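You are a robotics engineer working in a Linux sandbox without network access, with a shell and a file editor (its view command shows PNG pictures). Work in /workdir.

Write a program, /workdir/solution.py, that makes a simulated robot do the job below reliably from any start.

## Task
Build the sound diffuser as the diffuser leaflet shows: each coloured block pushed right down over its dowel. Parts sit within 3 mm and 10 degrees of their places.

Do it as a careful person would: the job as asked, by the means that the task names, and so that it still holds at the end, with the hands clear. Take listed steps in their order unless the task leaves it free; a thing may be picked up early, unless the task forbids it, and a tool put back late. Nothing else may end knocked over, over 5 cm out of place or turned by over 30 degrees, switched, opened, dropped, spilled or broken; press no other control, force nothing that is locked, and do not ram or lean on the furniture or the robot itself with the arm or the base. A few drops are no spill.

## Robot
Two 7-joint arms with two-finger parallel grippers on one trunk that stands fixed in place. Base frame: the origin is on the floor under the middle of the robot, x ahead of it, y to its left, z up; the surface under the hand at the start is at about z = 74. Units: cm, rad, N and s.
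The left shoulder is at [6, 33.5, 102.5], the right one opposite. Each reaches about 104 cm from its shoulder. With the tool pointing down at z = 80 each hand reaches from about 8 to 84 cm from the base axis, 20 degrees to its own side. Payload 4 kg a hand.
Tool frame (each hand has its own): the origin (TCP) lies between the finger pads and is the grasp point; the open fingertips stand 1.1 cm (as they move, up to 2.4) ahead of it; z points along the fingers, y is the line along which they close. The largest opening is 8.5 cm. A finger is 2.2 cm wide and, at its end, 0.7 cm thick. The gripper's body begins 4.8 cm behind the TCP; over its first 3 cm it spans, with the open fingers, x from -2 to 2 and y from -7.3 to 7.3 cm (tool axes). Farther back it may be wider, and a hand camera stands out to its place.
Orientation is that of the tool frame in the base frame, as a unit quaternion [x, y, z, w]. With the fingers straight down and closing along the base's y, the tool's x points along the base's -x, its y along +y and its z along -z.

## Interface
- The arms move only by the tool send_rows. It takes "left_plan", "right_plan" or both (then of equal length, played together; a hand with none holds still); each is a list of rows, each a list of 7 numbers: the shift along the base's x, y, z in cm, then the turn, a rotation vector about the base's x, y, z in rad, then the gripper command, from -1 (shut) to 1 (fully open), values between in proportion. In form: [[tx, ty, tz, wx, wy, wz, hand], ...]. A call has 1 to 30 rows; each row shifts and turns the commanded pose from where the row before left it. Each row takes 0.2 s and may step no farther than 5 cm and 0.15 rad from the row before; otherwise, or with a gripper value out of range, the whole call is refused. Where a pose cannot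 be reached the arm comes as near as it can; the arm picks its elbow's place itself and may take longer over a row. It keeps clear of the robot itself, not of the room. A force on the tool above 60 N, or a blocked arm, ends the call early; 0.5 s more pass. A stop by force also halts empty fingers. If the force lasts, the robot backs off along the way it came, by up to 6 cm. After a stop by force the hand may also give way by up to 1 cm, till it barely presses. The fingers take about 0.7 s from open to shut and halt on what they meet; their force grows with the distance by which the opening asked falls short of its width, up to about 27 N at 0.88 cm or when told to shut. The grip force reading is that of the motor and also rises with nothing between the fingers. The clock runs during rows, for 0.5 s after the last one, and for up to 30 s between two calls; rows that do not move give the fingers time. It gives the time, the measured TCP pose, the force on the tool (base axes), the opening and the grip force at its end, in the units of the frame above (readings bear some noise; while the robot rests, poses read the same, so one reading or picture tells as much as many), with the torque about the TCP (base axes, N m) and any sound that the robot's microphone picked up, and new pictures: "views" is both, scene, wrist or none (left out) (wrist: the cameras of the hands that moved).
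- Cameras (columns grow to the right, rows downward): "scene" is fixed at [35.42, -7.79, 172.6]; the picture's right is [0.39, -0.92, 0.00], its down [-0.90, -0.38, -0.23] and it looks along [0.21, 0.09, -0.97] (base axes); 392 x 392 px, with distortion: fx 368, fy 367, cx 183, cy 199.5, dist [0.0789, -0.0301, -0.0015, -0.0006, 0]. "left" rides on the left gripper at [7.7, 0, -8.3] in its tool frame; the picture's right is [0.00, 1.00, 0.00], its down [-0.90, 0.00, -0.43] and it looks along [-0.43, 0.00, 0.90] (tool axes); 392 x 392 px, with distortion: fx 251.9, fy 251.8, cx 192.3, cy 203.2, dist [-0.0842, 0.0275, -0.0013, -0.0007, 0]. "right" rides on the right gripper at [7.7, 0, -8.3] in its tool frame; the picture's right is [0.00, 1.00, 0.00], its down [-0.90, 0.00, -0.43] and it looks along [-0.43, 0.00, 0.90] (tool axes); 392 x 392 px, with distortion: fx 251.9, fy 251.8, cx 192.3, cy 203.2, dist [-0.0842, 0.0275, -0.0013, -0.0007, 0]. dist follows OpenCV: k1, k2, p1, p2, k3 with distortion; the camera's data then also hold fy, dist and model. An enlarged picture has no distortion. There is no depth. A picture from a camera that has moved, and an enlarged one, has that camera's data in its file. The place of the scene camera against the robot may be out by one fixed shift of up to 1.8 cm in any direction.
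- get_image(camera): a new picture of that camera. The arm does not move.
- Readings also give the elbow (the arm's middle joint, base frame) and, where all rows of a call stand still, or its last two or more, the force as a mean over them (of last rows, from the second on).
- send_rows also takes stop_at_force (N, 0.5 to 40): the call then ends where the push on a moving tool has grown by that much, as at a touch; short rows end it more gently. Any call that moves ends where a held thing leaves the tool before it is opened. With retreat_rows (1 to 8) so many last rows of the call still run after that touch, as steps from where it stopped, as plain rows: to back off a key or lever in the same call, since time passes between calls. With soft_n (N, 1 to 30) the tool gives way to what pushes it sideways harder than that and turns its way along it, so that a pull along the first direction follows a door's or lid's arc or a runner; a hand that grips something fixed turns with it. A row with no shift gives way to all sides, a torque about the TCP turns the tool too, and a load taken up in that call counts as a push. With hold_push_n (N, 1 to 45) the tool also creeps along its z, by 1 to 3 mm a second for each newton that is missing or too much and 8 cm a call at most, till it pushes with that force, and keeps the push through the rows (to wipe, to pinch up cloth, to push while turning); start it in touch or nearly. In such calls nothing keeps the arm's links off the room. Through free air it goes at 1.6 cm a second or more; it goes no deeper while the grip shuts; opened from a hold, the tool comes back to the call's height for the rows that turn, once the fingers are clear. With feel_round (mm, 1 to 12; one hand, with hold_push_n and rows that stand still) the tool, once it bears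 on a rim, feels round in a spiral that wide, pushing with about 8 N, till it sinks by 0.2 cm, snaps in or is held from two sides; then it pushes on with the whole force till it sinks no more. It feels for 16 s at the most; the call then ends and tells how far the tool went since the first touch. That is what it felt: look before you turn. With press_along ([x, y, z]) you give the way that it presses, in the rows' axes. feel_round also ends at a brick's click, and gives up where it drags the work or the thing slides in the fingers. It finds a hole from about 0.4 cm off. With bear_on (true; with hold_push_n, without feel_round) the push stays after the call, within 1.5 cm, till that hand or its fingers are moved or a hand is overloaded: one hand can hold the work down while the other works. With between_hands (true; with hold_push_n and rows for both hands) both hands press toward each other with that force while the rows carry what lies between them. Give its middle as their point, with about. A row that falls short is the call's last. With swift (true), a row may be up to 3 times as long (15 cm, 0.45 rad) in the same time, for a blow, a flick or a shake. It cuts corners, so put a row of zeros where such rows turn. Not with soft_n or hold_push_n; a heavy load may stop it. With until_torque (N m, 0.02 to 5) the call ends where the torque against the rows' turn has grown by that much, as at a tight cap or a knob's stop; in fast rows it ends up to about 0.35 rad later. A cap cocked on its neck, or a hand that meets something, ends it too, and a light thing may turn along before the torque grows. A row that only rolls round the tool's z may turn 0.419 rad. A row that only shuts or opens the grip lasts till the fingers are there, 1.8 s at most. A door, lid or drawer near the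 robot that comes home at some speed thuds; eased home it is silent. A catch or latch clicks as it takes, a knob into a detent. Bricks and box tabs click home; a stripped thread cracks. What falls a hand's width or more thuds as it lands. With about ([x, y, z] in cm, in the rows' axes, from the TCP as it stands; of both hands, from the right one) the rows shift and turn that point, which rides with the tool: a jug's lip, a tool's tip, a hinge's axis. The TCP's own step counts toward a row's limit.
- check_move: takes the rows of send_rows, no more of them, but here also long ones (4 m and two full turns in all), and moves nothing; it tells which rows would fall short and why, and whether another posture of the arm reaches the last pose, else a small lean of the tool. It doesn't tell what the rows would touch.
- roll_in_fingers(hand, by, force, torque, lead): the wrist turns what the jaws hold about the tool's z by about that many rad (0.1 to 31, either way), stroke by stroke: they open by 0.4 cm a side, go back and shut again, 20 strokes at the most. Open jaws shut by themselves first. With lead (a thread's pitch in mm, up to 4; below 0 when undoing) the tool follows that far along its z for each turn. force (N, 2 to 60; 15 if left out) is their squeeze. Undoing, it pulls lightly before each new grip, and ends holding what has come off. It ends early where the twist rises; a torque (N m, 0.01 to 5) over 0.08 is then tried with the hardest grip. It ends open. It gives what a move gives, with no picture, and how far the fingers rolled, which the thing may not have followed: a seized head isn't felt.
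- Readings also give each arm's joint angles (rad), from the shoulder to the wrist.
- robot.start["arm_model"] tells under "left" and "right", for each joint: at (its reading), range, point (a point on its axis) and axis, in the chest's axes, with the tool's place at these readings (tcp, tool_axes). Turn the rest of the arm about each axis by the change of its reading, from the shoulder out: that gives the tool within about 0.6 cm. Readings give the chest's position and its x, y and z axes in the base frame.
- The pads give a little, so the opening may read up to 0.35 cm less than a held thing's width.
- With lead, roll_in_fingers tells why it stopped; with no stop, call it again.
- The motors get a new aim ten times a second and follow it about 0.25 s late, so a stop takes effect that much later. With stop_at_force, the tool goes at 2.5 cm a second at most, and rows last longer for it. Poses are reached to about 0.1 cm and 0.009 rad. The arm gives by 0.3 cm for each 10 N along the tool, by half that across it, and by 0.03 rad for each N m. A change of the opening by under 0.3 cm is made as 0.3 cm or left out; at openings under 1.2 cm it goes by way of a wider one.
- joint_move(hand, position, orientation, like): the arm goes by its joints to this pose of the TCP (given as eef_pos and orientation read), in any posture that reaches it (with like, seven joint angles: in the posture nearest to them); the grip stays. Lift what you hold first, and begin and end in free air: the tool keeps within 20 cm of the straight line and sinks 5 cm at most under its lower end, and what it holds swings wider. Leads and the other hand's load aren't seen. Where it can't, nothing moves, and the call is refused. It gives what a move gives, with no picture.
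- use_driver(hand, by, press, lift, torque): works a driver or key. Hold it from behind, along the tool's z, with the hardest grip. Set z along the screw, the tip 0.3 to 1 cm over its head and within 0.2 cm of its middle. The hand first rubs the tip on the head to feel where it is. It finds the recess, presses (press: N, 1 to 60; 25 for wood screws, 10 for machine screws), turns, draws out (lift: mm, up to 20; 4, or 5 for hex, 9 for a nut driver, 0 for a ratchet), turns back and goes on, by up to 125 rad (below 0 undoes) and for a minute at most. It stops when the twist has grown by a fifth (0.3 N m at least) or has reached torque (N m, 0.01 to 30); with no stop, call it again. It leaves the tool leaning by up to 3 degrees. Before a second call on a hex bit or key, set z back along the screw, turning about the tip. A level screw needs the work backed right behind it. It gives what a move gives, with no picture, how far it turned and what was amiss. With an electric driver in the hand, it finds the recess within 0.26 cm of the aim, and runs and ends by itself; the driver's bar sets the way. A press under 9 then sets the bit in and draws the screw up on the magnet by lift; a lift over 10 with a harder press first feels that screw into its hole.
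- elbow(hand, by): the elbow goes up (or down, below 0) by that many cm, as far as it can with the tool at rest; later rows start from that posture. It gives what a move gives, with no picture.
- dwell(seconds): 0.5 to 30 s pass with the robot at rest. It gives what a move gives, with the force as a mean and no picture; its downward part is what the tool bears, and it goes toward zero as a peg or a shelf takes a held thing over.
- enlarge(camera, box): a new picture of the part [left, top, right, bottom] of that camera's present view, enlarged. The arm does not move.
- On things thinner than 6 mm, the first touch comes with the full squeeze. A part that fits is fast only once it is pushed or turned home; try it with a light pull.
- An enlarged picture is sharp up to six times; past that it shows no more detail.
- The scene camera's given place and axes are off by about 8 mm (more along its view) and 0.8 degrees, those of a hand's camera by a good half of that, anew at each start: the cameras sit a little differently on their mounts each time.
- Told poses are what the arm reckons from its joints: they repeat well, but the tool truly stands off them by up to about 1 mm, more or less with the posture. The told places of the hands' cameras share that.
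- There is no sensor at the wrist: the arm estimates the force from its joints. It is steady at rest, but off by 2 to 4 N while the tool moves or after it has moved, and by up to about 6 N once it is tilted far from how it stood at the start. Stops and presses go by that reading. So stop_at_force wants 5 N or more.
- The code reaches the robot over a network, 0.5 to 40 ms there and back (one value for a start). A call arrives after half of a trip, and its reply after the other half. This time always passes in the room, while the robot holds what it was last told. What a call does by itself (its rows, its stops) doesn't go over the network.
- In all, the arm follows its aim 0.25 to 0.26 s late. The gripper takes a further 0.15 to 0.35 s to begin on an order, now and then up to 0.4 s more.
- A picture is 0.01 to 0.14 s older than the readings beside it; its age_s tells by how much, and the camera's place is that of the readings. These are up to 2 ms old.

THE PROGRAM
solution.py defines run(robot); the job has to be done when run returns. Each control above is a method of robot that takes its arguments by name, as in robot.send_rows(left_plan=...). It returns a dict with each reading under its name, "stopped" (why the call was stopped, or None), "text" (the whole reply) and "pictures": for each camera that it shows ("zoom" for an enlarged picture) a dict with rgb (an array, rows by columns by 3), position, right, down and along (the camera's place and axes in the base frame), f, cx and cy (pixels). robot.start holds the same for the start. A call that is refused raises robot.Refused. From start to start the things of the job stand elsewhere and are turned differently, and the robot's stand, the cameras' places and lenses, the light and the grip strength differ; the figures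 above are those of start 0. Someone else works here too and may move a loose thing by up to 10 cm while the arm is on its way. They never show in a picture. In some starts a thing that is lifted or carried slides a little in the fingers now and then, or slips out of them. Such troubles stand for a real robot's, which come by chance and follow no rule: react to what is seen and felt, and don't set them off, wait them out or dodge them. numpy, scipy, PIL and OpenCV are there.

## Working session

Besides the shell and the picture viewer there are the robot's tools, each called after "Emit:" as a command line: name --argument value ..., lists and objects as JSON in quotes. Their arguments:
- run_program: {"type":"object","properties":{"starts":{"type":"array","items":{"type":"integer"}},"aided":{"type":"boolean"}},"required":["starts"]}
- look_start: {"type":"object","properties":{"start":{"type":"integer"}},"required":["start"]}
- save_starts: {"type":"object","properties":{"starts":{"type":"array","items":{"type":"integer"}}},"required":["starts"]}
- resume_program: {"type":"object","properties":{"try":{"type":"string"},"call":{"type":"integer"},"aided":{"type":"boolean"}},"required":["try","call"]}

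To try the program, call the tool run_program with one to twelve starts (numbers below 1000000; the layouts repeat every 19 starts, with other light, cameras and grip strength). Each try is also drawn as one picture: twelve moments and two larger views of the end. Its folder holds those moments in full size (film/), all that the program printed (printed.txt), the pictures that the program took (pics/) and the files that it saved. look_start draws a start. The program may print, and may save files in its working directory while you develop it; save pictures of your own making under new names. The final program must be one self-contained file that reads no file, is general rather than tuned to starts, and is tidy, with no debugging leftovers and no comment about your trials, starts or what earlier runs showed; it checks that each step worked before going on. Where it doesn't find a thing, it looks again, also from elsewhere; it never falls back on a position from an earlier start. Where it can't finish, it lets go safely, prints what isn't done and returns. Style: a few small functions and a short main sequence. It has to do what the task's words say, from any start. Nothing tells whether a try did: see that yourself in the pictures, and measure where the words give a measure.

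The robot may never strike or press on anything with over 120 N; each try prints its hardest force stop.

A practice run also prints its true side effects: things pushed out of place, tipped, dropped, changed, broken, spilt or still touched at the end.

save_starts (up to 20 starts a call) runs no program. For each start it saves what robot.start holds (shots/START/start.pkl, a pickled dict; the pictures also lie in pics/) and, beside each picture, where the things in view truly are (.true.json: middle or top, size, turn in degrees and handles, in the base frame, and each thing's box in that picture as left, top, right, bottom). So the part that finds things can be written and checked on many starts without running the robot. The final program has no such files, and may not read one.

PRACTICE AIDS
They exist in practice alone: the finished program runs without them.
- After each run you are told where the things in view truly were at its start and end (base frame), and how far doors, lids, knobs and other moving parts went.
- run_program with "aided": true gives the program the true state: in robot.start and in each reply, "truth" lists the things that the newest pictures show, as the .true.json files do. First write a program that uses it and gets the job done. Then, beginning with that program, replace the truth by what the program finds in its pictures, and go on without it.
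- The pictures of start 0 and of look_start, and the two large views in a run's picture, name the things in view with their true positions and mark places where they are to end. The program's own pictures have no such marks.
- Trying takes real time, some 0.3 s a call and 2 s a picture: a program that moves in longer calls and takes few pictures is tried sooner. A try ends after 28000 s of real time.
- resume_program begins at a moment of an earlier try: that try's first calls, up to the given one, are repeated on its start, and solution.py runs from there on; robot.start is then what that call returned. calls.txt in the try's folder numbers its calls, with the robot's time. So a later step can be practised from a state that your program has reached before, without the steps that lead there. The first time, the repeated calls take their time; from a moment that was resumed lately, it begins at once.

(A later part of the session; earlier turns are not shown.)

Emit:
run_program --starts '[23,46,47,48,49,50,51,52,53,54]' --aided true

```text
start 23: the program ran to its end; ended at 1301 s after 745 calls; force stops 0; side effects: none; picture: runs/019_start23/film.png
truly, at the start (base frame, cm): diffuser backboard middle [67.2, -1.5, 75.3], turned 174.0 degrees; yellow block middle [50.8, 25.6, 75.2], turned -72.0 degrees; yellow block middle [50.9, 15.9, 75.2], turned -101.0 degrees; yellow block middle [46.4, -11.3, 75.2], turned -81.0 degrees; yellow block middle [47.4, -24.0, 75.2], turned -138.0 degrees; red block middle [60.3, 25.1, 76.5], turned -142.0 degrees; red block middle [49.4, 3.0, 76.5], turned -84.0 degrees; red block middle [58.7, -16.7, 76.5], turned -85.0 degrees; red block middle [60.4, -26.9, 76.5], turned -94.0 degrees; teal block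 middle [67.8, 23.8, 77.7], turned -103.0 degrees; teal block middle [65.5, 15.5, 77.7], turned -102.0 degrees; teal block middle [66.0, -16.4, 77.7], turned -120.0 degrees; teal block middle [66.6, -29.5, 77.7], turned -108.0 degrees; white block middle [75.0, 23.3, 79.0], turned -110.0 degrees; white block middle [77.2, 14.7, 79.0], turned -87.0 degrees; white block middle [75.8, -16.3, 79.0], turned -101.0 degrees
truly, at the end (base frame, cm): diffuser backboard middle [67.1, -1.4, 75.3], turned 174.0 degrees; yellow block middle [61.4, 4.6, 76.4], turned -96.0 degrees; yellow block middle [72.6, -9.0, 76.4], turned -96.0 degrees; yellow block middle [69.2, -0.3, 76.4], turned 173.0 degrees; yellow block middle [64.7, -4.0, 76.4], turned -96.0 degrees; red block middle [73.8, 3.4, 77.7], turned 174.0 degrees; red block middle [65.1, 0.1, 77.7], turned -96.0 degrees; red block middle [60.1, -7.8, 77.7], turned 175.0 degrees; red block middle [68.8, -4.4, 77.7], turned -96.0 degrees; teal block middle [65.5, 4.2, 78.9], turned -96.0 degrees; teal block middle [60.6, -3.6, 78.9], turned -96.0 degrees; teal block middle [73.4, -0.7, 78.9], turned -6.0 degrees; teal block middle [68.5, -8.5, 78.9], turned -6.0 degrees; white block middle [61.0, 0.5, 80.2], turned 174.0 degrees; white block middle [69.7, 3.8, 80.2], turned -96.0 degrees; white block middle [64.3, -8.2, 80.2], turned -96.0 degrees
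108s the yellow block slipped out of the fingers
181s the yellow block slipped out of the fingers
371s the red block slipped out of the fingers
524s the teal block slipped out of the fingers
677s the teal block slipped out of the fingers
880s the white block slipped out of the fingers
1001s the white block slipped out of the fingers
1300s the diffuser is built
done 1300.5 cpu 197 calls 746

start 46: the program ran to its end; ended at 674 s after 409 calls; force stops 0; side effects: none; picture: runs/019_start46/film.png
truly, at the start (base frame, cm): diffuser backboard middle [49.5, -0.4, 75.3], turned 175.0 degrees; yellow block middle [46.8, 18.7, 75.2], turned -83.0 degrees; yellow block middle [56.4, 17.7, 75.2], turned -113.0 degrees; yellow block middle [50.8, -16.8, 75.2], turned -93.0 degrees; yellow block middle [58.8, -17.7, 75.2], turned -77.0 degrees; red block middle [64.0, 22.6, 76.5], turned -109.0 degrees; red block middle [63.3, 14.5, 76.5], turned -77.0 degrees; red block middle [66.5, -13.0, 76.5], turned -108.0 degrees; red block middle [62.9, -25.9, 76.5], turned -81.0 degrees; teal block middle [70.6, 20.2, 77.7], turned -81.0 degrees; teal block middle [65.3, 7.0, 77.7], turned -129.0 degrees; teal block middle [75.6, -12.1, 77.7], turned -65.0 degrees; teal block middle [70.8, -20.1, 77.7], turned -51.0 degrees; white block middle [78.7, 20.8, 79.0], turned -86.0 degrees; white block middle [76.1, 10.9, 79.0], turned 2.0 degrees; white block middle [71.6, -4.4, 79.0], turned 16.0 degrees
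truly, at the end (base frame, cm): diffuser backboard middle [49.4, -0.3, 75.3], turned 175.0 degrees; yellow block middle [43.7, 5.8, 76.4], turned -95.0 degrees; yellow block middle [51.6, 0.9, 76.4], turned -95.0 degrees; yellow block middle [47.1, -2.8, 76.4], turned -95.0 degrees; yellow block middle [55.0, -7.7, 76.4], turned -95.0 degrees; red block middle [47.5, 1.3, 77.7], turned -95.0 degrees; red block middle [56.1, 4.7, 77.7], turned -96.0 degrees; red block middle [51.2, -3.2, 77.7], turned -95.0 degrees; red block middle [42.5, -6.6, 77.7], turned -5.0 degrees; teal block middle [47.8, 5.4, 78.9], turned -95.0 degrees; teal block middle [55.7, 0.6, 78.9], turned 175.0 degrees; teal block middle [42.9, -2.5, 78.9], turned 85.0 degrees; teal block middle [50.9, -7.3, 78.9], turned -5.0 degrees; white block middle [43.3, 1.7, 80.2], turned -95.0 degrees; white block middle [52.0, 5.1, 80.2], turned -5.0 degrees; white block middle [55.3, -3.6, 80.2], turned -5.0 degrees
256s the red block slipped out of the fingers
556s the white block slipped out of the fingers
674s the diffuser is built
done 674.5 cpu 72 calls 410

start 47: the program ran to its end; ended at 764 s after 438 calls; force stops 0; side effects: none; picture: runs/019_start47/film.png
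truly, at the start (base frame, cm): diffuser backboard middle [44.2, 10.2, 75.3], turned -90.0 degrees; yellow block middle [45.6, 33.3, 75.2], turned -102.0 degrees; yellow block middle [59.8, 21.9, 75.2], turned -82.0 degrees; yellow block middle [49.5, -5.0, 75.2], turned -76.0 degrees; yellow block middle [49.7, -13.8, 75.2], turned -93.0 degrees; red block middle [63.2, 39.0, 76.5], turned 95.0 degrees; red block middle [64.6, 12.2, 76.5], turned 16.0 degrees; red block middle [64.0, -6.7, 76.5], turned -111.0 degrees; red block middle [58.2, -13.5, 76.5], turned -103.0 degrees; teal block middle [60.3, 29.0, 77.7], turned -84.0 degrees; teal block middle [70.2, 27.3, 77.7], turned -113.0 degrees; teal block middle [75.7, -0.8, 77.7], turned -84.0 degrees; teal block middle [68.1, -17.0, 77.7], turned -105.0 degrees; white block middle [82.4, 36.7, 79.0], turned 64.0 degrees; white block middle [77.1, 20.3, 79.0], turned -118.0 degrees; white block middle [62.5, 4.4, 79.0], turned -117.0 degrees
truly, at the end (base frame, cm): diffuser backboard middle [43.9, 10.1, 75.3], turned -90.0 degrees; yellow block middle [42.5, 12.2, 76.4], turned -90.0 degrees; yellow block middle [50.8, 16.4, 76.4], turned -180.0 degrees; yellow block middle [46.7, 8.1, 76.4], turned -89.0 degrees; yellow block middle [38.4, 3.9, 76.4], turned -90.0 degrees; red block middle [38.3, 16.4, 77.7], turned 0.0 degrees; red block middle [46.7, 12.2, 77.7], turned -90.0 degrees; red block middle [50.9, 3.9, 77.7], turned -90.0 degrees; red block middle [42.5, 8.1, 77.7], turned -90.0 degrees; teal block middle [42.5, 16.4, 78.9], turned -91.0 degrees; teal block middle [38.4, 8.0, 78.9], turned 180.0 degrees; teal block middle [50.9, 12.2, 78.9], turned -180.0 degrees; teal block middle [46.8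, 3.9, 78.9], turned -89.0 degrees; white block middle [46.6, 16.4, 80.2], turned -90.0 degrees; white block middle [38.4, 12.2, 80.2], turned 90.0 degrees; white block middle [42.6, 3.9, 80.2], turned 180.0 degrees
390s the teal block slipped out of the fingers
465s the teal block slipped out of the fingers
764s the diffuser is built
done 764.0 cpu 88 calls 439

start 48: the program ran to its end; ended at 821 s after 488 calls; force stops 0; side effects: none; picture: runs/019_start48/film.png
truly, at the start (base frame, cm): diffuser backboard middle [66.5, -1.3, 75.3], turned -91.0 degrees; yellow block middle [45.5, 23.1, 75.2], turned -114.0 degrees; yellow block middle [44.6, -0.6, 75.2], turned -94.0 degrees; yellow block middle [54.5, -18.0, 75.2], turned 175.0 degrees; yellow block middle [49.7, -26.1, 75.2], turned -91.0 degrees; red block middle [59.9, 22.5, 76.5], turned -99.0 degrees; red block middle [50.0, 5.3, 76.5], turned -91.0 degrees; red block middle [61.0, -17.9, 76.5], turned -105.0 degrees; red block middle [59.2, -28.1, 76.5], turned -118.0 degrees; teal block middle [69.6, 26.5, 77.7], turned -74.0 degrees; teal block middle [66.5, 17.6, 77.7], turned -77.0 degrees; teal block middle [67.8, -16.8, 77.7], turned -112.0 degrees; teal block middle [74.3, -27.1, 77.7], turned -66.0 degrees; white block middle [76.2, 22.8, 79.0], turned 16.0 degrees; white block middle [77.1, 15.8, 79.0], turned -74.0 degrees; white block middle [75.9, -16.6, 79.0], turned -83.0 degrees
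truly, at the end (base frame, cm): diffuser backboard middle [66.5, -1.4, 75.3], turned -91.0 degrees; yellow block middle [73.6, 4.7, 76.4], turned 179.0 degrees; yellow block middle [65.2, 0.7, 76.4], turned -91.0 degrees; yellow block middle [60.9, -7.5, 76.4], turned 179.0 degrees; yellow block middle [69.2, -3.5, 76.4], turned -91.0 degrees; red block middle [69.4, 0.6, 77.7], turned -91.0 degrees; red block middle [61.1, 4.9, 77.7], turned -91.0 degrees; red block middle [65.1, -3.4, 77.7], turned -91.0 degrees; red block middle [73.4, -7.7, 77.7], turned -91.0 degrees; teal block middle [73.5, 0.6, 78.9], turned -91.0 degrees; teal block middle [65.3, 4.9, 78.9], turned -91.0 degrees; teal block middle [60.9, -3.3, 78.9], turned -91.0 degrees; teal block middle [69.2, -7.7, 78.9], turned -5.0 degrees; white block middle [61.1, 0.8, 80.2], turned -1.0 degrees; white block middle [69.4, 4.8, 80.2], turned -91.0 degrees; white block middle [73.4, -3.6, 80.2], turned -91.0 degrees
158s the yellow block slipped out of the fingers
236s the fingers missed the red block
558s the white block slipped out of the fingers
821s the diffuser is built
done 820.8 cpu 97 calls 489

start 49: the program ran to its end; ended at 935 s after 556 calls; force stops 0; side effects: none; picture: runs/019_start49/film.png
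truly, at the start (base frame, cm): diffuser backboard middle [61.7, -6.1, 75.3], turned -89.0 degrees; yellow block middle [46.7, 19.2, 75.2], turned -122.0 degrees; yellow block middle [46.9, 11.9, 75.2], turned -100.0 degrees; yellow block middle [44.8, -21.2, 75.2], turned -118.0 degrees; yellow block middle [50.0, -31.2, 75.2], turned 58.0 degrees; red block middle [54.6, 17.2, 76.5], turned -117.0 degrees; red block middle [64.7, 9.2, 76.5], turned -74.0 degrees; red block middle [58.6, -21.7, 76.5], turned -85.0 degrees; red block middle [59.1, -29.3, 76.5], turned 156.0 degrees; teal block middle [65.5, 19.1, 77.7], turned 69.0 degrees; teal block middle [77.4, -3.4, 77.7], turned -171.0 degrees; teal block middle [65.5, -21.0, 77.7], turned 149.0 degrees; teal block middle [67.4, -30.9, 77.7], turned -67.0 degrees; white block middle [74.2, 21.8, 79.0], turned -82.0 degrees; white block middle [74.6, 13.8, 79.0], turned -127.0 degrees; white block middle [73.5, -19.6, 79.0], turned -76.0 degrees
truly, at the end (base frame, cm): diffuser backboard middle [61.7, -6.0, 75.3], turned -89.0 degrees; yellow block middle [68.5, 0.3, 76.4], turned -89.0 degrees; yellow block middle [60.3, -3.9, 76.4], turned 1.0 degrees; yellow block middle [56.3, -12.3, 76.4], turned 1.0 degrees; yellow block middle [64.5, -8.0, 76.4], turned 91.0 degrees; red block middle [56.1, 0.1, 77.7], turned -89.0 degrees; red block middle [64.4, -3.9, 77.7], turned -89.0 degrees; red block middle [60.3, -8.1, 77.7], turned -89.0 degrees; red block middle [68.7, -12.1, 77.7], turned 1.0 degrees; teal block middle [60.2, 0.2, 78.9], turned 91.0 degrees; teal block middle [68.6, -3.8, 78.9], turned -179.0 degrees; teal block middle [64.6, -12.2, 78.9], turned -179.0 degrees; teal block middle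 [56.2, -8.1, 78.9], turned 1.0 degrees; white block middle [64.4, 0.2, 80.2], turned -89.0 degrees; white block middle [56.2, -4.0, 80.2], turned -179.0 degrees; white block middle [68.7, -8.0, 80.2], turned -90.0 degrees
76s the yellow block slipped out of the fingers
220s the yellow block slipped out of the fingers
305s the red block slipped out of the fingers
410s the red block slipped out of the fingers
494s the red block slipped out of the fingers
562s the red block slipped out of the fingers
935s the diffuser is built
done 934.8 cpu 128 calls 557

start 50: the program ran to its end; ended at 897 s after 540 calls; force stops 0; side effects: none; picture: runs/019_start50/film.png
truly, at the start (base frame, cm): diffuser backboard middle [55.5, -11.0, 75.3], turned 179.0 degrees; yellow block middle [40.3, 8.2, 75.2], turned 4.0 degrees; yellow block middle [54.4, 10.8, 75.2], turned -79.0 degrees; yellow block middle [52.5, -25.2, 75.2], turned -74.0 degrees; yellow block middle [40.3, -21.3, 75.2], turned -110.0 degrees; red block middle [60.8, 13.9, 76.5], turned -80.0 degrees; red block middle [61.9, 3.3, 76.5], turned 115.0 degrees; red block middle [69.0, -19.4, 76.5], turned -79.0 degrees; red block middle [60.5, -25.5, 76.5], turned -110.0 degrees; teal block middle [67.6, 9.8, 77.7], turned -90.0 degrees; teal block middle [73.6, 2.8, 77.7], turned 38.0 degrees; teal block middle [69.3, -26.0, 77.7], turned -119.0 degrees; teal block middle [67.5, -35.1, 77.7], turned -61.0 degrees; white block middle [74.7, 11.4, 79.0], turned 157.0 degrees; white block middle [77.9, -5.0, 79.0], turned -117.0 degrees; white block middle [78.0, -22.5, 79.0], turned -71.0 degrees
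truly, at the end (base frame, cm): diffuser backboard middle [55.3, -10.9, 75.3], turned 178.0 degrees; yellow block middle [49.2, -5.3, 76.4], turned -1.0 degrees; yellow block middle [57.4, -9.6, 76.4], turned 89.0 degrees; yellow block middle [61.3, -18.1, 76.4], turned -89.0 degrees; yellow block middle [53.1, -13.6, 76.4], turned -91.0 degrees; red block middle [53.3, -9.5, 77.7], turned -91.0 degrees; red block middle [61.7, -5.6, 77.7], turned 89.0 degrees; red block middle [57.3, -13.8, 77.7], turned -1.0 degrees; red block middle [48.9, -17.7, 77.7], turned -92.0 degrees; teal block middle [53.4, -5.4, 78.9], turned -90.0 degrees; teal block middle [61.5, -9.7, 78.9], turned 88.0 degrees; teal block middle [49.0, -13.6, 78.9], turned -91.0 degrees; teal block middle [57.2, -17.9, 78.9], turned -2.0 degrees; white block middle [57.5, -5.4, 80.2], turned -180.0 degrees; white block middle [49.1, -9.4, 80.2], turned -91.0 degrees; white block middle [61.5, -13.9, 80.2], turned -1.0 degrees
90s the yellow block slipped out of the fingers
418s the teal block slipped out of the fingers
629s the white block slipped out of the fingers
775s the fingers met something above the white block
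897s the diffuser is built
done 897.4 cpu 94 calls 541

start 51: the program ran to its end; ended at 970 s after 592 calls; force stops 0; side effects: none; picture: runs/019_start51/film.png
truly, at the start (base frame, cm): diffuser backboard middle [61.2, -3.1, 75.3], turned -90.0 degrees; yellow block middle [45.0, 16.3, 75.2], turned -101.0 degrees; yellow block middle [53.4, 15.7, 75.2], turned -70.0 degrees; yellow block middle [43.6, -4.2, 75.2], turned -67.0 degrees; yellow block middle [55.7, -33.1, 75.2], turned 16.0 degrees; red block middle [58.1, 27.1, 76.5], turned -107.0 degrees; red block middle [66.7, 16.0, 76.5], turned -42.0 degrees; red block middle [61.6, -16.9, 76.5], turned -87.0 degrees; red block middle [49.3, -23.1, 76.5], turned 148.0 degrees; teal block middle [67.7, 23.2, 77.7], turned -71.0 degrees; teal block middle [76.4, 5.1, 77.7], turned -71.0 degrees; teal block middle [68.4, -18.2, 77.7], turned -82.0 degrees; teal block middle [69.2, -26.3, 77.7], turned -67.0 degrees; white block middle [74.7, 23.4, 79.0], turned 157.0 degrees; white block middle [76.7, 15.5, 79.0], turned -99.0 degrees; white block middle [75.7, -8.7, 79.0], turned -104.0 degrees
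truly, at the end (base frame, cm): diffuser backboard middle [60.9, -3.0, 75.3], turned -90.0 degrees; yellow block middle [67.9, 3.2, 76.4], turned -90.0 degrees; yellow block middle [59.5, -1.0, 76.4], turned -90.0 degrees; yellow block middle [55.4, -9.2, 76.4], turned -91.0 degrees; yellow block middle [63.7, -5.1, 76.4], turned 90.0 degrees; red block middle [63.7, -1.0, 77.7], turned -180.0 degrees; red block middle [55.4, 3.2, 77.7], turned -90.0 degrees; red block middle [67.9, -9.3, 77.7], turned -88.0 degrees; red block middle [59.5, -5.1, 77.7], turned -180.0 degrees; teal block middle [59.6, 3.2, 78.9], turned -90.0 degrees; teal block middle [67.9, -0.9, 78.9], turned -90.0 degrees; teal block middle [55.4, -5.1, 78.9], turned 90.0 degrees; teal block middle [63.7, -9.2, 78.9], turned 0.0 degrees; white block middle [55.4, -1.0, 80.2], turned 90.0 degrees; white block middle [63.7, 3.2, 80.2], turned -90.0 degrees; white block middle [67.9, -5.1, 80.2], turned -90.0 degrees
77s the yellow block slipped out of the fingers
269s the red block slipped out of the fingers
326s the red block slipped out of the fingers
486s the red block slipped out of the fingers
624s the teal block slipped out of the fingers
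970s the diffuser is built
done 969.5 cpu 124 calls 593

start 52: the program ran to its end; ended at 1177 s after 672 calls; force stops 0; side effects: none; picture: runs/019_start52/film.png
truly, at the start (base frame, cm): diffuser backboard middle [70.7, -5.2, 75.3], turned -86.0 degrees; yellow block middle [55.9, 18.5, 75.2], turned 149.0 degrees; yellow block middle [47.9, 1.0, 75.2], turned -117.0 degrees; yellow block middle [53.1, -22.7, 75.2], turned -96.0 degrees; yellow block middle [55.5, -33.2, 75.2], turned -70.0 degrees; red block middle [65.4, 18.2, 76.5], turned -169.0 degrees; red block middle [56.5, 3.3, 76.5], turned -81.0 degrees; red block middle [55.5, -9.1, 76.5], turned 75.0 degrees; red block middle [67.1, -26.1, 76.5], turned -69.0 degrees; teal block middle [73.6, 17.3, 77.7], turned -91.0 degrees; teal block middle [71.4, 9.5, 77.7], turned -102.0 degrees; teal block middle [71.7, -19.2, 77.7], turned -104.0 degrees; teal block middle [72.4, -33.4, 77.7], turned -103.0 degrees; white block middle [73.6, 23.4, 79.0], turned 77.0 degrees; white block middle [82.1, 11.2, 79.0], turned -77.0 degrees; white block middle [79.8, -18.7, 79.0], turned -98.0 degrees
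truly, at the end (base frame, cm): diffuser backboard middle [70.6, -5.3, 75.3], turned -87.0 degrees; yellow block middle [77.1, 1.3, 76.4], turned -177.0 degrees; yellow block middle [69.1, -3.3, 76.4], turned -87.0 degrees; yellow block middle [73.5, -7.2, 76.4], turned -87.0 degrees; yellow block middle [65.5, -11.9, 76.4], turned 3.0 degrees; red block middle [73.3, -3.0, 77.7], turned -177.0 degrees; red block middle [64.8, 0.6, 77.7], turned -87.0 degrees; red block middle [69.4, -7.4, 77.7], turned 93.0 degrees; red block middle [77.9, -11.1, 77.7], turned 93.0 degrees; teal block middle [77.4, -2.8, 78.9], turned -86.0 degrees; teal block middle [65.2, -7.7, 78.9], turned -87.0 degrees; teal block middle [68.9, 0.8, 78.9], turned 3.0 degrees; teal block middle [73.8, -11.3, 78.9], turned -87.0 degrees; white block middle [69.6, -11.6, 80.2], turned 93.0 degrees; white block middle [73.0, 1.1, 80.2], turned -87.0 degrees; white block middle [65.0, -3.6, 80.2], turned -87.0 degrees
326s the red block slipped out of the fingers
485s the red block slipped out of the fingers
726s the teal block slipped out of the fingers
1177s the diffuser is built
done 1176.7 cpu 173 calls 673

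start 53: the program ran to its end; ended at 1074 s after 650 calls; force stops 0; side effects: none; picture: runs/019_start53/film.png
truly, at the start (base frame, cm): diffuser backboard middle [53.9, 4.1, 75.3], turned -167.0 degrees; yellow block middle [47.0, 25.9, 75.2], turned -60.0 degrees; yellow block middle [57.6, 19.7, 75.2], turned -92.0 degrees; yellow block middle [56.5, -14.3, 75.2], turned -88.0 degrees; yellow block middle [56.9, -22.1, 75.2], turned -21.0 degrees; red block middle [62.7, 31.3, 76.5], turned -97.0 degrees; red block middle [72.1, 17.1, 76.5], turned -67.0 degrees; red block middle [71.6, -16.1, 76.5], turned -92.0 degrees; red block middle [63.1, -11.5, 76.5], turned -77.0 degrees; teal block middle [73.6, 31.6, 77.7], turned -93.0 degrees; teal block middle [72.8, 8.0, 77.7], turned 69.0 degrees; teal block middle [70.7, -2.7, 77.7], turned -154.0 degrees; teal block middle [73.4, -23.2, 77.7], turned -49.0 degrees; white block middle [77.9, 24.7, 79.0], turned -86.0 degrees; white block middle [83.7, 7.5, 79.0], turned -102.0 degrees; white block middle [80.1, -6.4, 79.0], turned -40.0 degrees
truly, at the end (base frame, cm): diffuser backboard middle [53.9, 4.2, 75.3], turned -167.0 degrees; yellow block middle [46.5, 8.2, 76.4], turned -77.0 degrees; yellow block middle [55.6, 6.0, 76.4], turned -76.0 degrees; yellow block middle [61.5, -1.1, 76.4], turned -78.0 degrees; yellow block middle [52.5, 1.1, 76.4], turned 13.0 degrees; red block middle [51.6, 5.1, 77.7], turned -167.0 degrees; red block middle [58.7, 11.0, 77.7], turned -76.0 degrees; red block middle [56.5, 2.0, 77.7], turned -77.0 degrees; red block middle [49.4, -3.9, 77.7], turned -77.0 degrees; teal block middle [50.6, 9.1, 78.9], turned -76.0 degrees; teal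 block middle [59.6, 7.0, 78.9], turned -167.0 degrees; teal block middle [57.5, -2.0, 78.9], turned 104.0 degrees; teal block middle [48.4, 0.1, 78.9], turned 103.0 degrees; white block middle [54.6, 10.1, 80.2], turned -76.0 degrees; white block middle [60.5, 2.9, 80.2], turned -77.0 degrees; white block middle [53.5, -3.0, 80.2], turned 12.0 degrees
77s the yellow block slipped out of the fingers
153s the yellow block slipped out of the fingers
404s the teal block slipped out of the fingers
531s the teal block slipped out of the fingers
584s the teal block slipped out of the fingers
1074s the diffuser is built
done 1074.1 cpu 132 calls 651

start 54: the program ran to its end; ended at 649 s after 402 calls; force stops 0; side effects: none; picture: runs/019_start54/film.png
truly, at the start (base frame, cm): diffuser backboard middle [62.9, -1.0, 75.3], turned 87.0 degrees; yellow block middle [42.2, 20.2, 75.2], turned -89.0 degrees; yellow block middle [47.5, 5.0, 75.2], turned -116.0 degrees; yellow block middle [45.4, -9.6, 75.2], turned -105.0 degrees; yellow block middle [49.4, -18.2, 75.2], turned -149.0 degrees; red block middle [59.5, 27.2, 76.5], turned -97.0 degrees; red block middle [58.2, 19.0, 76.5], turned -73.0 degrees; red block middle [66.4, -17.1, 76.5], turned -120.0 degrees; red block middle [60.4, -28.9, 76.5], turned -103.0 degrees; teal block middle [69.8, 30.6, 77.7], turned 46.0 degrees; teal block middle [66.7, 17.6, 77.7], turned -100.0 degrees; teal block middle [77.0, -14.7, 77.7], turned -76.0 degrees; teal block middle [67.1, -27.8, 77.7], turned -63.0 degrees; white block middle [77.5, 23.8, 79.0], turned -64.0 degrees; white block middle [75.6, 15.7, 79.0], turned -105.0 degrees; white block middle [74.6, -22.3, 79.0], turned -101.0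 degrees
truly, at the end (base frame, cm): diffuser backboard middle [62.8, -1.0, 75.3], turned 86.0 degrees; yellow block middle [68.7, 4.8, 76.4], turned -92.0 degrees; yellow block middle [60.1, 1.2, 76.4], turned -94.0 degrees; yellow block middle [55.5, -6.8, 76.4], turned -94.0 degrees; yellow block middle [64.0, -3.2, 76.4], turned -93.0 degrees; red block middle [64.3, 0.9, 77.7], turned -94.0 degrees; red block middle [56.2, 5.6, 77.7], turned -94.0 degrees; red block middle [59.9, -2.9, 77.7], turned -94.0 degrees; red block middle [67.9, -7.6, 77.7], turned -94.0 degrees; teal block middle [55.8, -2.7, 78.9], turned -3.0 degrees; teal block middle [60.4, 5.4, 78.9], turned 176.0 degrees; teal block middle [68.4, 0.7, 78.9], turned -94.0 degrees; teal block middle [63.7, -7.3, 78.9], turned -4.0 degrees; white block middle [64.5, 5.1, 80.2], turned -95.0 degrees; white block middle [68.2, -3.4, 80.2], turned -93.0 degrees; white block middle [56.0, 1.4, 80.2], turned -94.0 degrees
121s the yellow block slipped out of the fingers
519s the white block slipped out of the fingers
649s the diffuser is built
done 648.8 cpu 67 calls 403
```

```bash
cd /workdir && wc -l src/*.py dev/wrap.py && cat dev/build.sh && cat src/a_head.py src/b_vision.py
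```

```text
  153 src/a_head.py
  247 src/b_vision.py
  202 src/c_things.py
  178 src/d_arm.py
  633 src/e_job.py
   90 dev/wrap.py
 1503 total
#!/bin/bash
cd /workdir; cat src/[a-z]_*.py dev/wrap.py | sed "s/^CHAOS = 0.0/CHAOS = ${1:-0.0}/" > solution.py; python -c "import solution"
"""Build the sound diffuser that the leaflet shows.

The scene camera reads the leaflet's plan and finds the parts. Each hand camera is calibrated
on the backboard and then guides its hand. The blocks go on in the leaflet's order, lowest first.
Units are cm, rad and N; poses are 4 x 4 matrices in the base frame.
"""
import copy
import functools
import itertools
from collections import namedtuple
from contextlib import suppress

import cv2
import numpy as np
from scipy.optimize import least_squares, linear_sum_assignment
from scipy.spatial.transform import Rotation

TABLE = 74.0
SIDE, BEVEL = 4.0, 0.01                                            # of a block's square
HEIGHT = {"yellow": 2.5, "red": 5.0, "teal": 7.5, "white": 10.0}   # in the leaflet's order
BOARD = np.array([18.0, 19.4, 1.2])     # its frame: on the top face, y away from FRONT
STRIP = np.array([14.05, 1.3, 0.0])     # the dark FRONT label
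STRIP_Y, GRID_Y, PITCH = -8.82, 0.7, 4.175
DOWEL_RADIUS, DOWEL_HEIGHT = 0.4, 1.4
CELLS = list(itertools.product(range(4), repeat=2))    # (column from the left, row from FRONT)
PLAN_PITCH, PLAN_Z, LEAFLET_LEAN = 2.27, 88.4, np.radians(62)      # the FROM ABOVE drawing
COLOURS = [*HEIGHT, "wood", "dark"]

UP = np.array([0.0, 0.0, 1.0])
RANDOM = np.random.default_rng(0)
inverse = np.linalg.inv


class Trouble(Exception):
    """A step did not work; the message says what was seen or felt."""


# ---------------------------------------------------------------- geometry

Box = namedtuple("Box", "pose size")


def frame(position=(0, 0, 0), turn=(0, 0, 0)):
    """Pose(s) from position(s) and rotation vector(s)."""
    position, turn = np.broadcast_arrays(np.asarray(position, float), np.asarray(turn, float))
    pose = np.zeros(position.shape[:-1] + (4, 4))
    pose[..., :3, :3] = Rotation.from_rotvec(turn.reshape(-1, 3).copy()).as_matrix().reshape(pose[..., :3, :3].shape)
    pose[..., :3, 3], pose[..., 3, 3] = position, 1
    return pose


def grid(*axes):
    return np.stack(np.meshgrid(*axes, indexing="ij"), -1).reshape(-1, len(axes))


def level_frames(xs, ys, z, yaws):
    spots = grid(xs, ys, [z], yaws)
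    return frame(spots[:, :3], spots[:, 3:] * UP)


def spins(count):
    """That many even turns about the z axis."""
    return frame(turn=np.outer(np.arange(count) * 2 * np.pi / count, UP))


def turned(pose, vectors):
    return vectors @ np.swapaxes(pose[..., :3, :3], -1, -2)


def placed(pose, points):
    return turned(pose, points) + pose[..., None, :3, 3]


def nudged(pose, step, axes=np.eye(3)):
    """The pose shifted by step[:3] and turned about its origin by step[3:], along the given axes."""
    moved = frame(turn=step[..., 3:] @ axes.T) @ pose
    moved[..., :3, 3] = pose[..., :3, 3] + step[..., :3] @ axes.T
    return moved


def raised(pose, by):
    return frame(by * UP) @ pose


def at_least(pose, height):
    return raised(pose, max(0.0, height - pose[2, 3]))


def step_between(a, b):
    return np.r_[b[:3, 3] - a[:3, 3], Rotation.from_matrix(b[:3, :3] @ a[:3, :3].T).as_rotvec()]


def distance(a, b):
    return np.linalg.norm(a[..., :3, 3] - b[..., :3, 3], axis=-1)


def unit(vectors):
    return vectors / np.linalg.norm(vectors, axis=-1, keepdims=True)


def span(low, high):
    return Box(frame(np.add(low, high) / 2), np.abs(np.subtract(high, low)))


def carried(pose, boxes):
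    return [Box(pose @ box.pose, box.size) for box in boxes]


def padded(boxes, margin):
    return [Box(box.pose, box.size + 2 * margin) for box in boxes]


def corners(box):
    return placed(box.pose, grid(*[(-0.5, 0.5)] * 3) * box.size)


def lowest(poses, boxes):
    """For each pose, the height of the lowest corner of the boxes that it carries."""
    return np.min([poses[..., 2, :] @ box.pose[:, 3] - np.abs(poses[..., 2, :3] @ box.pose[:3, :3]) @ box.size / 2
                   for box in boxes], 0)


def gaps(movers, obstacles, most=10.0):
    """The room that some boxes leave to each obstacle, by separating axes; below 0 they overlap."""
    a, b = (np.reshape([box.pose for box in boxes], (-1, 4, 4)) for boxes in (movers, obstacles))
    half_a, half_b = (np.reshape([box.size for box in boxes], (-1, 3)) / 2 for boxes in (movers, obstacles))
    room = np.full((len(a), len(b)), most)
    i, j = np.nonzero(distance(a[:, None], b) - np.linalg.norm(half_a, axis=1)[:, None] - np.linalg.norm(half_b, axis=1) < most)
    turn_a, turn_b = a[i, :3, :3], b[j, :3, :3]
    across = np.cross(turn_a[..., None], turn_b[:, :, None], axis=1).reshape(-1, 3, 9)
    axes = np.concatenate([turn_a, turn_b, across], 2).swapaxes(1, 2)
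    length = np.linalg.norm(axes, axis=2)
    apart = np.abs(axes @ (a[i] - b[j])[:, :3, 3:])[..., 0]
    apart -= (np.abs(axes @ turn_a) * half_a[i, None] + np.abs(axes @ turn_b) * half_b[j, None]).sum(2)
    room[i, j] = np.where(length > 0.05, apart / np.maximum(length, 0.05), -np.inf).max(1)
    return room.min(0, initial=most)


def clear(movers, obstacles, margin):
    return bool((gaps(movers, obstacles, max(margin, 0) + 0.1) > margin).all())


def first_hit(eye, rays, boxes):
    """How many ray lengths from the eye each ray first meets a box."""
    nearest = np.full(rays.shape[:-1], np.inf)
    for box in boxes:
        start = (eye - box.pose[:3, 3]) @ box.pose[:3, :3]
        slope = 1 / (rays @ box.pose[:3, :3] + 1e-12)
        a, b = (-box.size / 2 - start) * slope, (box.size / 2 - start) * slope
        enter, leave = np.minimum(a, b).max(-1), np.maximum(a, b).min(-1)
        nearest = np.where((enter < leave) & (enter > 0), np.minimum(nearest, enter), nearest)
    return nearest


# ---------------------------------------------------------------- pictures

def log_colours(rgb):
    """log(R/G), log(B/G) and log(G) of each pixel."""
    logs = np.log(cv2.blur(rgb.astype(np.float32), (3, 3)) + 2)
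    return np.dstack([logs[..., 0] - logs[..., 1], logs[..., 2] - logs[..., 1], logs[..., 1]])


def table_tint(rgb):
    """The colour that the grey table has in this camera."""
    logs = log_colours(rgb)
    return np.median(logs[(logs[..., 2] > 4) & (np.abs(logs[..., :2]) < 0.3).all(2)], 0)


def colour_maps(rgb, tint):
    """For each of COLOURS, how well each pixel suits it (0 to 1)."""
    red, blue, light = np.moveaxis(log_colours(rgb) - tint, 2, 0)
    red = np.where(rgb[..., 0] > 248, np.maximum(red, 0.15), red)       # overexposed red reads too low
    warmth = red - blue + 0.18 * light                                  # shade is warmer than light

    def within(value, low, high, soft):
        return np.clip(np.minimum(value - low, high - value) / soft + 0.5, 0, 1)

    return np.float32([
        within(red, 0.1, 0.32 - 0.16 * blue, 0.1) * within(blue, -9, -0.46, 0.16),
        within(red, 0.42, 9, 0.14) * within(red + 0.5 * blue, 0.33, 9, 0.1),
        within(red, -9, -0.2, 0.14) * within(blue, -0.45, 9, 0.1),
        within(red - blue + 0.2 * np.maximum(light, 0), 0.045, 9, 0.08)
        * within(warmth, -0.02, 0.39, 0.12) * within(red, -0.05, 9, 0.08) * within(light, -1.5, 9, 0.2),
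        within(warmth, 0.26, 9, 0.1) * within(red, 0.06, 0.42, 0.06) * within(blue, -0.65, 0, 0.1) * within(light, -1.3, 9, 0.2),
        within(red, -0.15, 0.3, 0.1) * within(blue, -0.4, 0.2, 0.1) * within(light, -9, -0.3, 0.2)])


def edge_maps(rgb, bins=8):
    """For each direction, each pixel's distance from the nearest edge that runs that way."""
    smooth = cv2.GaussianBlur(rgb, (0, 0), 0.9)
    gain = 1000 / (cv2.blur(smooth.mean(2), (5, 5))[..., None] + 80)
    du, dv = (cv2.Sobel(smooth, cv2.CV_32F, *order, scale=1 / 8) * gain for order in ((1, 0), (0, 1)))
    edges = cv2.Canny(du.astype(np.int16), dv.astype(np.int16), 15, 22, L2gradient=True) > 0
    way = (np.arctan2(2 * (du * dv).sum(2), (du * du - dv * dv).sum(2)) + np.pi) / (2 * np.pi) * bins
    return np.array([cv2.distanceTransform(np.uint8(~edges | (np.abs((way - k + bins / 2) % bins - bins / 2) > 1)),
                                           cv2.DIST_L2, 3) for k in range(bins)])


class View:
    """An undistorted picture with its camera's pose."""

    def __init__(self, picture, tint, mount=np.eye(4)):
        self.focal = np.array([picture["f"], picture.get("fy", picture["f"])])
        self.middle = np.array([picture["cx"], picture["cy"]])
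        self.size = np.array(picture["rgb"].shape[1::-1])
        lens = np.array([[self.focal[0], 0, self.middle[0]], [0, self.focal[1], self.middle[1]], [0, 0, 1]])
        warp = cv2.initUndistortRectifyMap(lens, np.array(picture.get("dist", [0] * 5), float), None, lens,
                                           tuple(self.size.tolist()), cv2.CV_32F)
        self.rgb = cv2.remap(np.float32(picture["rgb"]), *warp, cv2.INTER_CUBIC, borderMode=cv2.BORDER_REPLICATE).clip(0, 255)
        self.colours, self.edges = colour_maps(self.rgb, tint), edge_maps(self.rgb)
        axes = Rotation.from_matrix(np.c_[picture["right"], picture["down"], picture["along"]])
        self.pose = frame(picture["position"], axes.as_rotvec()) @ mount
        self.depth = np.full(self.size[::-1], np.inf)

    def moved(self, shift):
        other = copy.copy(self)
        other.pose = shift @ self.pose
        return other

    @property
    def eye(self):
        return self.pose[:3, 3]

    def project(self, points):
        local = (points - self.eye) @ self.pose[:3, :3]
        depth = np.maximum(local[..., 2], 0.1)
        return local[..., :2] / depth[..., None] * self.focal + self.middle, depth

    def rays(self, pixels):
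        flat = (pixels - self.middle) / self.focal
        return turned(self.pose, np.concatenate([flat, np.ones_like(flat[..., :1])], -1))

    def hidden_by(self, boxes):
        """The same view, in which whatever lies behind these boxes counts as unseen."""
        other = copy.copy(self)
        coarse = self.size // 3
        pixels = (grid(np.arange(coarse[1]), np.arange(coarse[0]))[:, ::-1] + 0.5) * self.size / coarse - 0.5
        depth = np.float32(first_hit(self.eye, self.rays(pixels), boxes)).reshape(coarse[::-1])
        depth = cv2.resize(depth, tuple(self.size.tolist()), interpolation=cv2.INTER_NEAREST)
        other.depth = np.minimum(self.depth, cv2.erode(depth, np.ones((5, 5))))
        return other

    def locate(self, points):
        """Row, column and depth of each point, and whether the picture shows it."""
        pixels, depth = self.project(points)
        inside = np.clip(pixels, 2, self.size - 3)
        column, row = np.moveaxis(np.rint(inside).astype(int), -1, 0)
        return row, column, depth, (inside == pixels).all(-1) & (depth < self.depth[row, column] + 0.3)

    def colours_at(self, points):
        row, column, _, shown = self.locate(points)
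        return self.colours[:, row, column] * shown

    def light_at(self, points):
        return cv2.remap(np.log(self.rgb.sum(2) + 20), np.float32(self.project(points)[0]), None, cv2.INTER_LINEAR)

    def frame_round(self, points):
        """The square part of the picture that holds these points, for enlarging."""
        pixels = self.project(points)[0]
        half = min(max(np.ptp(pixels, axis=0).max() * 0.55, 33), self.size.min() / 2)
        middle = np.clip((pixels.min(0) + pixels.max(0)) / 2, half, self.size - half)
        return [int(value) for value in (*(middle - half), *(middle + half))]


# ---------------------------------------------------------------- matching shapes to pictures

# Points on a thing's edges, with the edge's direction, the normals of its two faces and its index
# in COLOURS; then spots on its faces, with their normal and their index in COLOURS.
Shape = namedtuple("Shape", "points ways faces rims spots normals colours")
Match = namedtuple("Match", "pose score seen")


def joined(shapes):
    return Shape(*(np.concatenate(field) for field in zip(*shapes)))


def box_shape(box, colour, spacing):
    points, ways, faces, spots, normals = [], [], [], [], []
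    half, axis = box.size / 2, np.eye(3)
    for i, j, k in ((0, 1, 2), (1, 2, 0), (2, 0, 1)):
        count = int(np.ceil(box.size[i] / spacing))
        for a, b in itertools.product((-1, 1), repeat=2):
            for along in (np.arange(count) * 2 + 1 - count) / max(count, 1):
                points.append((along * axis[i] + a * axis[j] + b * axis[k]) * half)
                ways.append(axis[i])
                faces.append([a * axis[j], b * axis[k]])
            for side in (-1, 1) if half[j] * half[k] else ():
                spots.append((side * axis[i] + 0.55 * (a * axis[j] + b * axis[k])) * half)
                normals.append(side * axis[i])
    points, ways, faces, spots, normals = map(np.array, (points, ways, faces, spots, normals))
    index = COLOURS.index(colour)
    return Shape(placed(box.pose, points), turned(box.pose, ways), turned(box.pose, faces), np.full(len(points), index),
                 placed(box.pose, spots), turned(box.pose, normals), np.full(len(spots), index))


def score_poses(view, shape, poses, slack):
    """For each pose: how well the picture bears it out (0 to 1) and what share of its outline is in view.

    Edges may be off by slack (cm), and by a pixel in any case.
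    """
    scores, shares = [], []
    for batch in np.array_split(poses, 1 + len(poses) * len(shape.points) // 150000):
        eye = placed(inverse(batch), view.eye[None])
        facing = np.einsum("nfk,pnk->pnf", shape.faces, eye - shape.points) > 0
        points = placed(batch, shape.points)
        row, column, depth, shown = view.locate(points)
        shown &= facing.any(2)
        way = view.project(points + 0.05 * turned(batch, shape.ways))[0] - view.project(points)[0]
        bins = np.rint(np.arctan2(way[..., 1], way[..., 0]) / np.pi * len(view.edges)).astype(int) % len(view.edges)
        found = np.exp(-0.5 * (view.edges[bins, row, column] / (1.5 + slack * view.focal[0] / depth)) ** 2)
        sight = unit(eye - shape.points)
        outward = np.cross(shape.ways, sight)
        outward *= np.sign((outward * shape.faces.sum(1)).sum(2, keepdims=True))
        outward = turned(batch, outward) * (slack + 3 * depth / view.focal[0])[..., None]
        inside, outside = (view.colours[(shape.rims, *view.locate(points + side * outward)[:2])] for side in (-1, 1))
        found *= np.where(facing.all(2), 1, (0.5 + 0.5 * inside) * (1 - 0.5 * outside))
        weight = shown * (np.linalg.norm(way, axis=-1) * depth / (0.05 * view.focal[0])).clip(0, 1)
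        weight *= np.where(facing.all(2), 0.5, 1)
        outline = (found * weight).sum(1) / (weight.sum(1) + 0.5)
        shares.append(shown.sum(1) / np.maximum(facing.any(2).sum(1), 1))

        sight = eye - shape.spots
        row, column, _, shown = view.locate(placed(batch, shape.spots))
        weight = shown * ((shape.normals * sight).sum(2) / np.linalg.norm(sight, axis=2)).clip(0, 1)
        colour = (view.colours[shape.colours, row, column] * weight).sum(1) / (weight.sum(1) + 0.01)
        scores.append(outline * (0.2 + 0.8 * colour))
    return np.concatenate(scores), np.concatenate(shares)


def assess(views, shape, poses, slack):
    """score_poses over several views together."""
    scores, shares = np.swapaxes([score_poses(view, shape, poses, slack) for view in views], 0, 1)
    return (scores * shares).sum(0) / (shares.sum(0) + 1e-6), shares.mean(0)


def merit(score, seen):
    return score * np.minimum(1, seen + 0.4)


def search(views, shape, seeds, spread, count=1, axes=np.eye(3), slack=0.6, apart=3.0):
    """The best few distinct poses near the seeds; spread is how far off a seed may be."""
    merits, best = merit(*assess(views, shape, seeds, slack)), []
    while len(best) < count and merits.max() > 0.15:
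        best.append(seeds[merits.argmax()])
        merits[(distance(seeds, best[-1]) < apart) & (np.abs(seeds[:, :3, 2] @ best[-1][:3, 2]) > 0.85)] = 0
    best = np.array(best or [seeds[0]])
    for scale in (1, 0.7, 0.4, 0.25, 0.12):
        steps = RANDOM.normal(size=(len(best), 100, 6)) * spread * scale
        steps[:, 0] = 0
        trials = nudged(best[:, None], steps, axes)
        merits = merit(*assess(views, shape, trials.reshape(-1, 4, 4), slack * scale * 0.6))
        best = trials[np.arange(len(best)), merits.reshape(len(best), -1).argmax(1)]
    return best


def nearest_edges(view, pixels, across, reach):
    """How far each pixel is from the best edge across it, and that edge's weight."""
    offsets = np.arange(-reach - 1, reach + 1.01, 0.5)
    along = across[:, ::-1] * [1, -1]
    lines = np.float32(pixels[:, None] + offsets[:, None] * across[:, None])
    profile = sum(cv2.remap(view.rgb, lines + np.float32(side * along[:, None]), None, cv2.INTER_CUBIC)
                  for side in (-1, 0, 1)) / 3
    slope = np.linalg.norm(profile[:, 2:] - profile[:, :-2], axis=2) / (profile.mean((1, 2))[:, None] + 40)
    peaks = (slope[:, 1:-1] >= slope[:, :-2]) & (slope[:, 1:-1] > slope[:, 2:])
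    merit = peaks * np.sqrt(slope[:, 1:-1]) * np.exp(-(offsets[2:-2] / reach) ** 2)
    index = merit.argmax(1)
    before, peak, after = (slope[np.arange(len(index)), index + k] for k in range(3))
    offset = offsets[index + 2] + 0.25 * (before - after) / np.minimum(before - 2 * peak + after, -1e-6)
    return offset.clip(-reach, reach), peaks.any(1) * (peak / 0.05 - 0.3).clip(0, 1)


def edge_errors(view, shape, pose, neighbours, reach):
    """A row for each edge point in view: the offset of the picture's edge, its weight, and its change at the neighbouring poses."""
    points = placed(pose, shape.points)
    facing = ((turned(pose, shape.faces) * (view.eye - points)[:, None]).sum(2) > 0).any(1)
    use = facing & view.locate(points)[3]
    if use.sum() < 6:
        return np.zeros((0, 2 + len(neighbours)))
    pixels = view.project(points[use])[0]
    way = view.project(points[use] + 0.05 * turned(pose, shape.ways[use]))[0] - pixels
    across = unit(way[:, ::-1] * [1, -1])
    changes = ((view.project(placed(neighbours, shape.points[use]))[0] - pixels) * across).sum(2)
    return np.column_stack([*nearest_edges(view, pixels, across, reach), *changes])


def refine(views, shape, start, leeway, axes=np.eye(3), reach=3):
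    """Fit a pose to the pictures' edges to a fraction of a pixel, staying about within leeway of start."""
    step = np.zeros(6)
    for width in (reach, reach, 2.5, 2, 1.5, 1.5):
        pose, neighbours = nudged(start, step, axes), nudged(start, step + 1e-4 * np.eye(6), axes)
        errors = np.concatenate([edge_errors(view, shape, pose, neighbours, width) for view in views])
        offset, weight, slopes, change = errors[:, 0], errors[:, 1], errors[:, 2:] / 1e-4, np.zeros(6)
        for _ in range(4):
            trust = weight / (1 + ((offset - slopes @ change) / (0.3 * width)) ** 2) ** 2
            change = np.linalg.solve(slopes.T * trust @ slopes + np.diag(leeway ** -2.0),
                                     slopes.T * trust @ offset - step / leeway ** 2)
        step += change
    pose = nudged(start, step, axes)
    score, seen = assess(views, shape, pose[None], 0.03)
    return Match(pose, score[0], seen[0])
```

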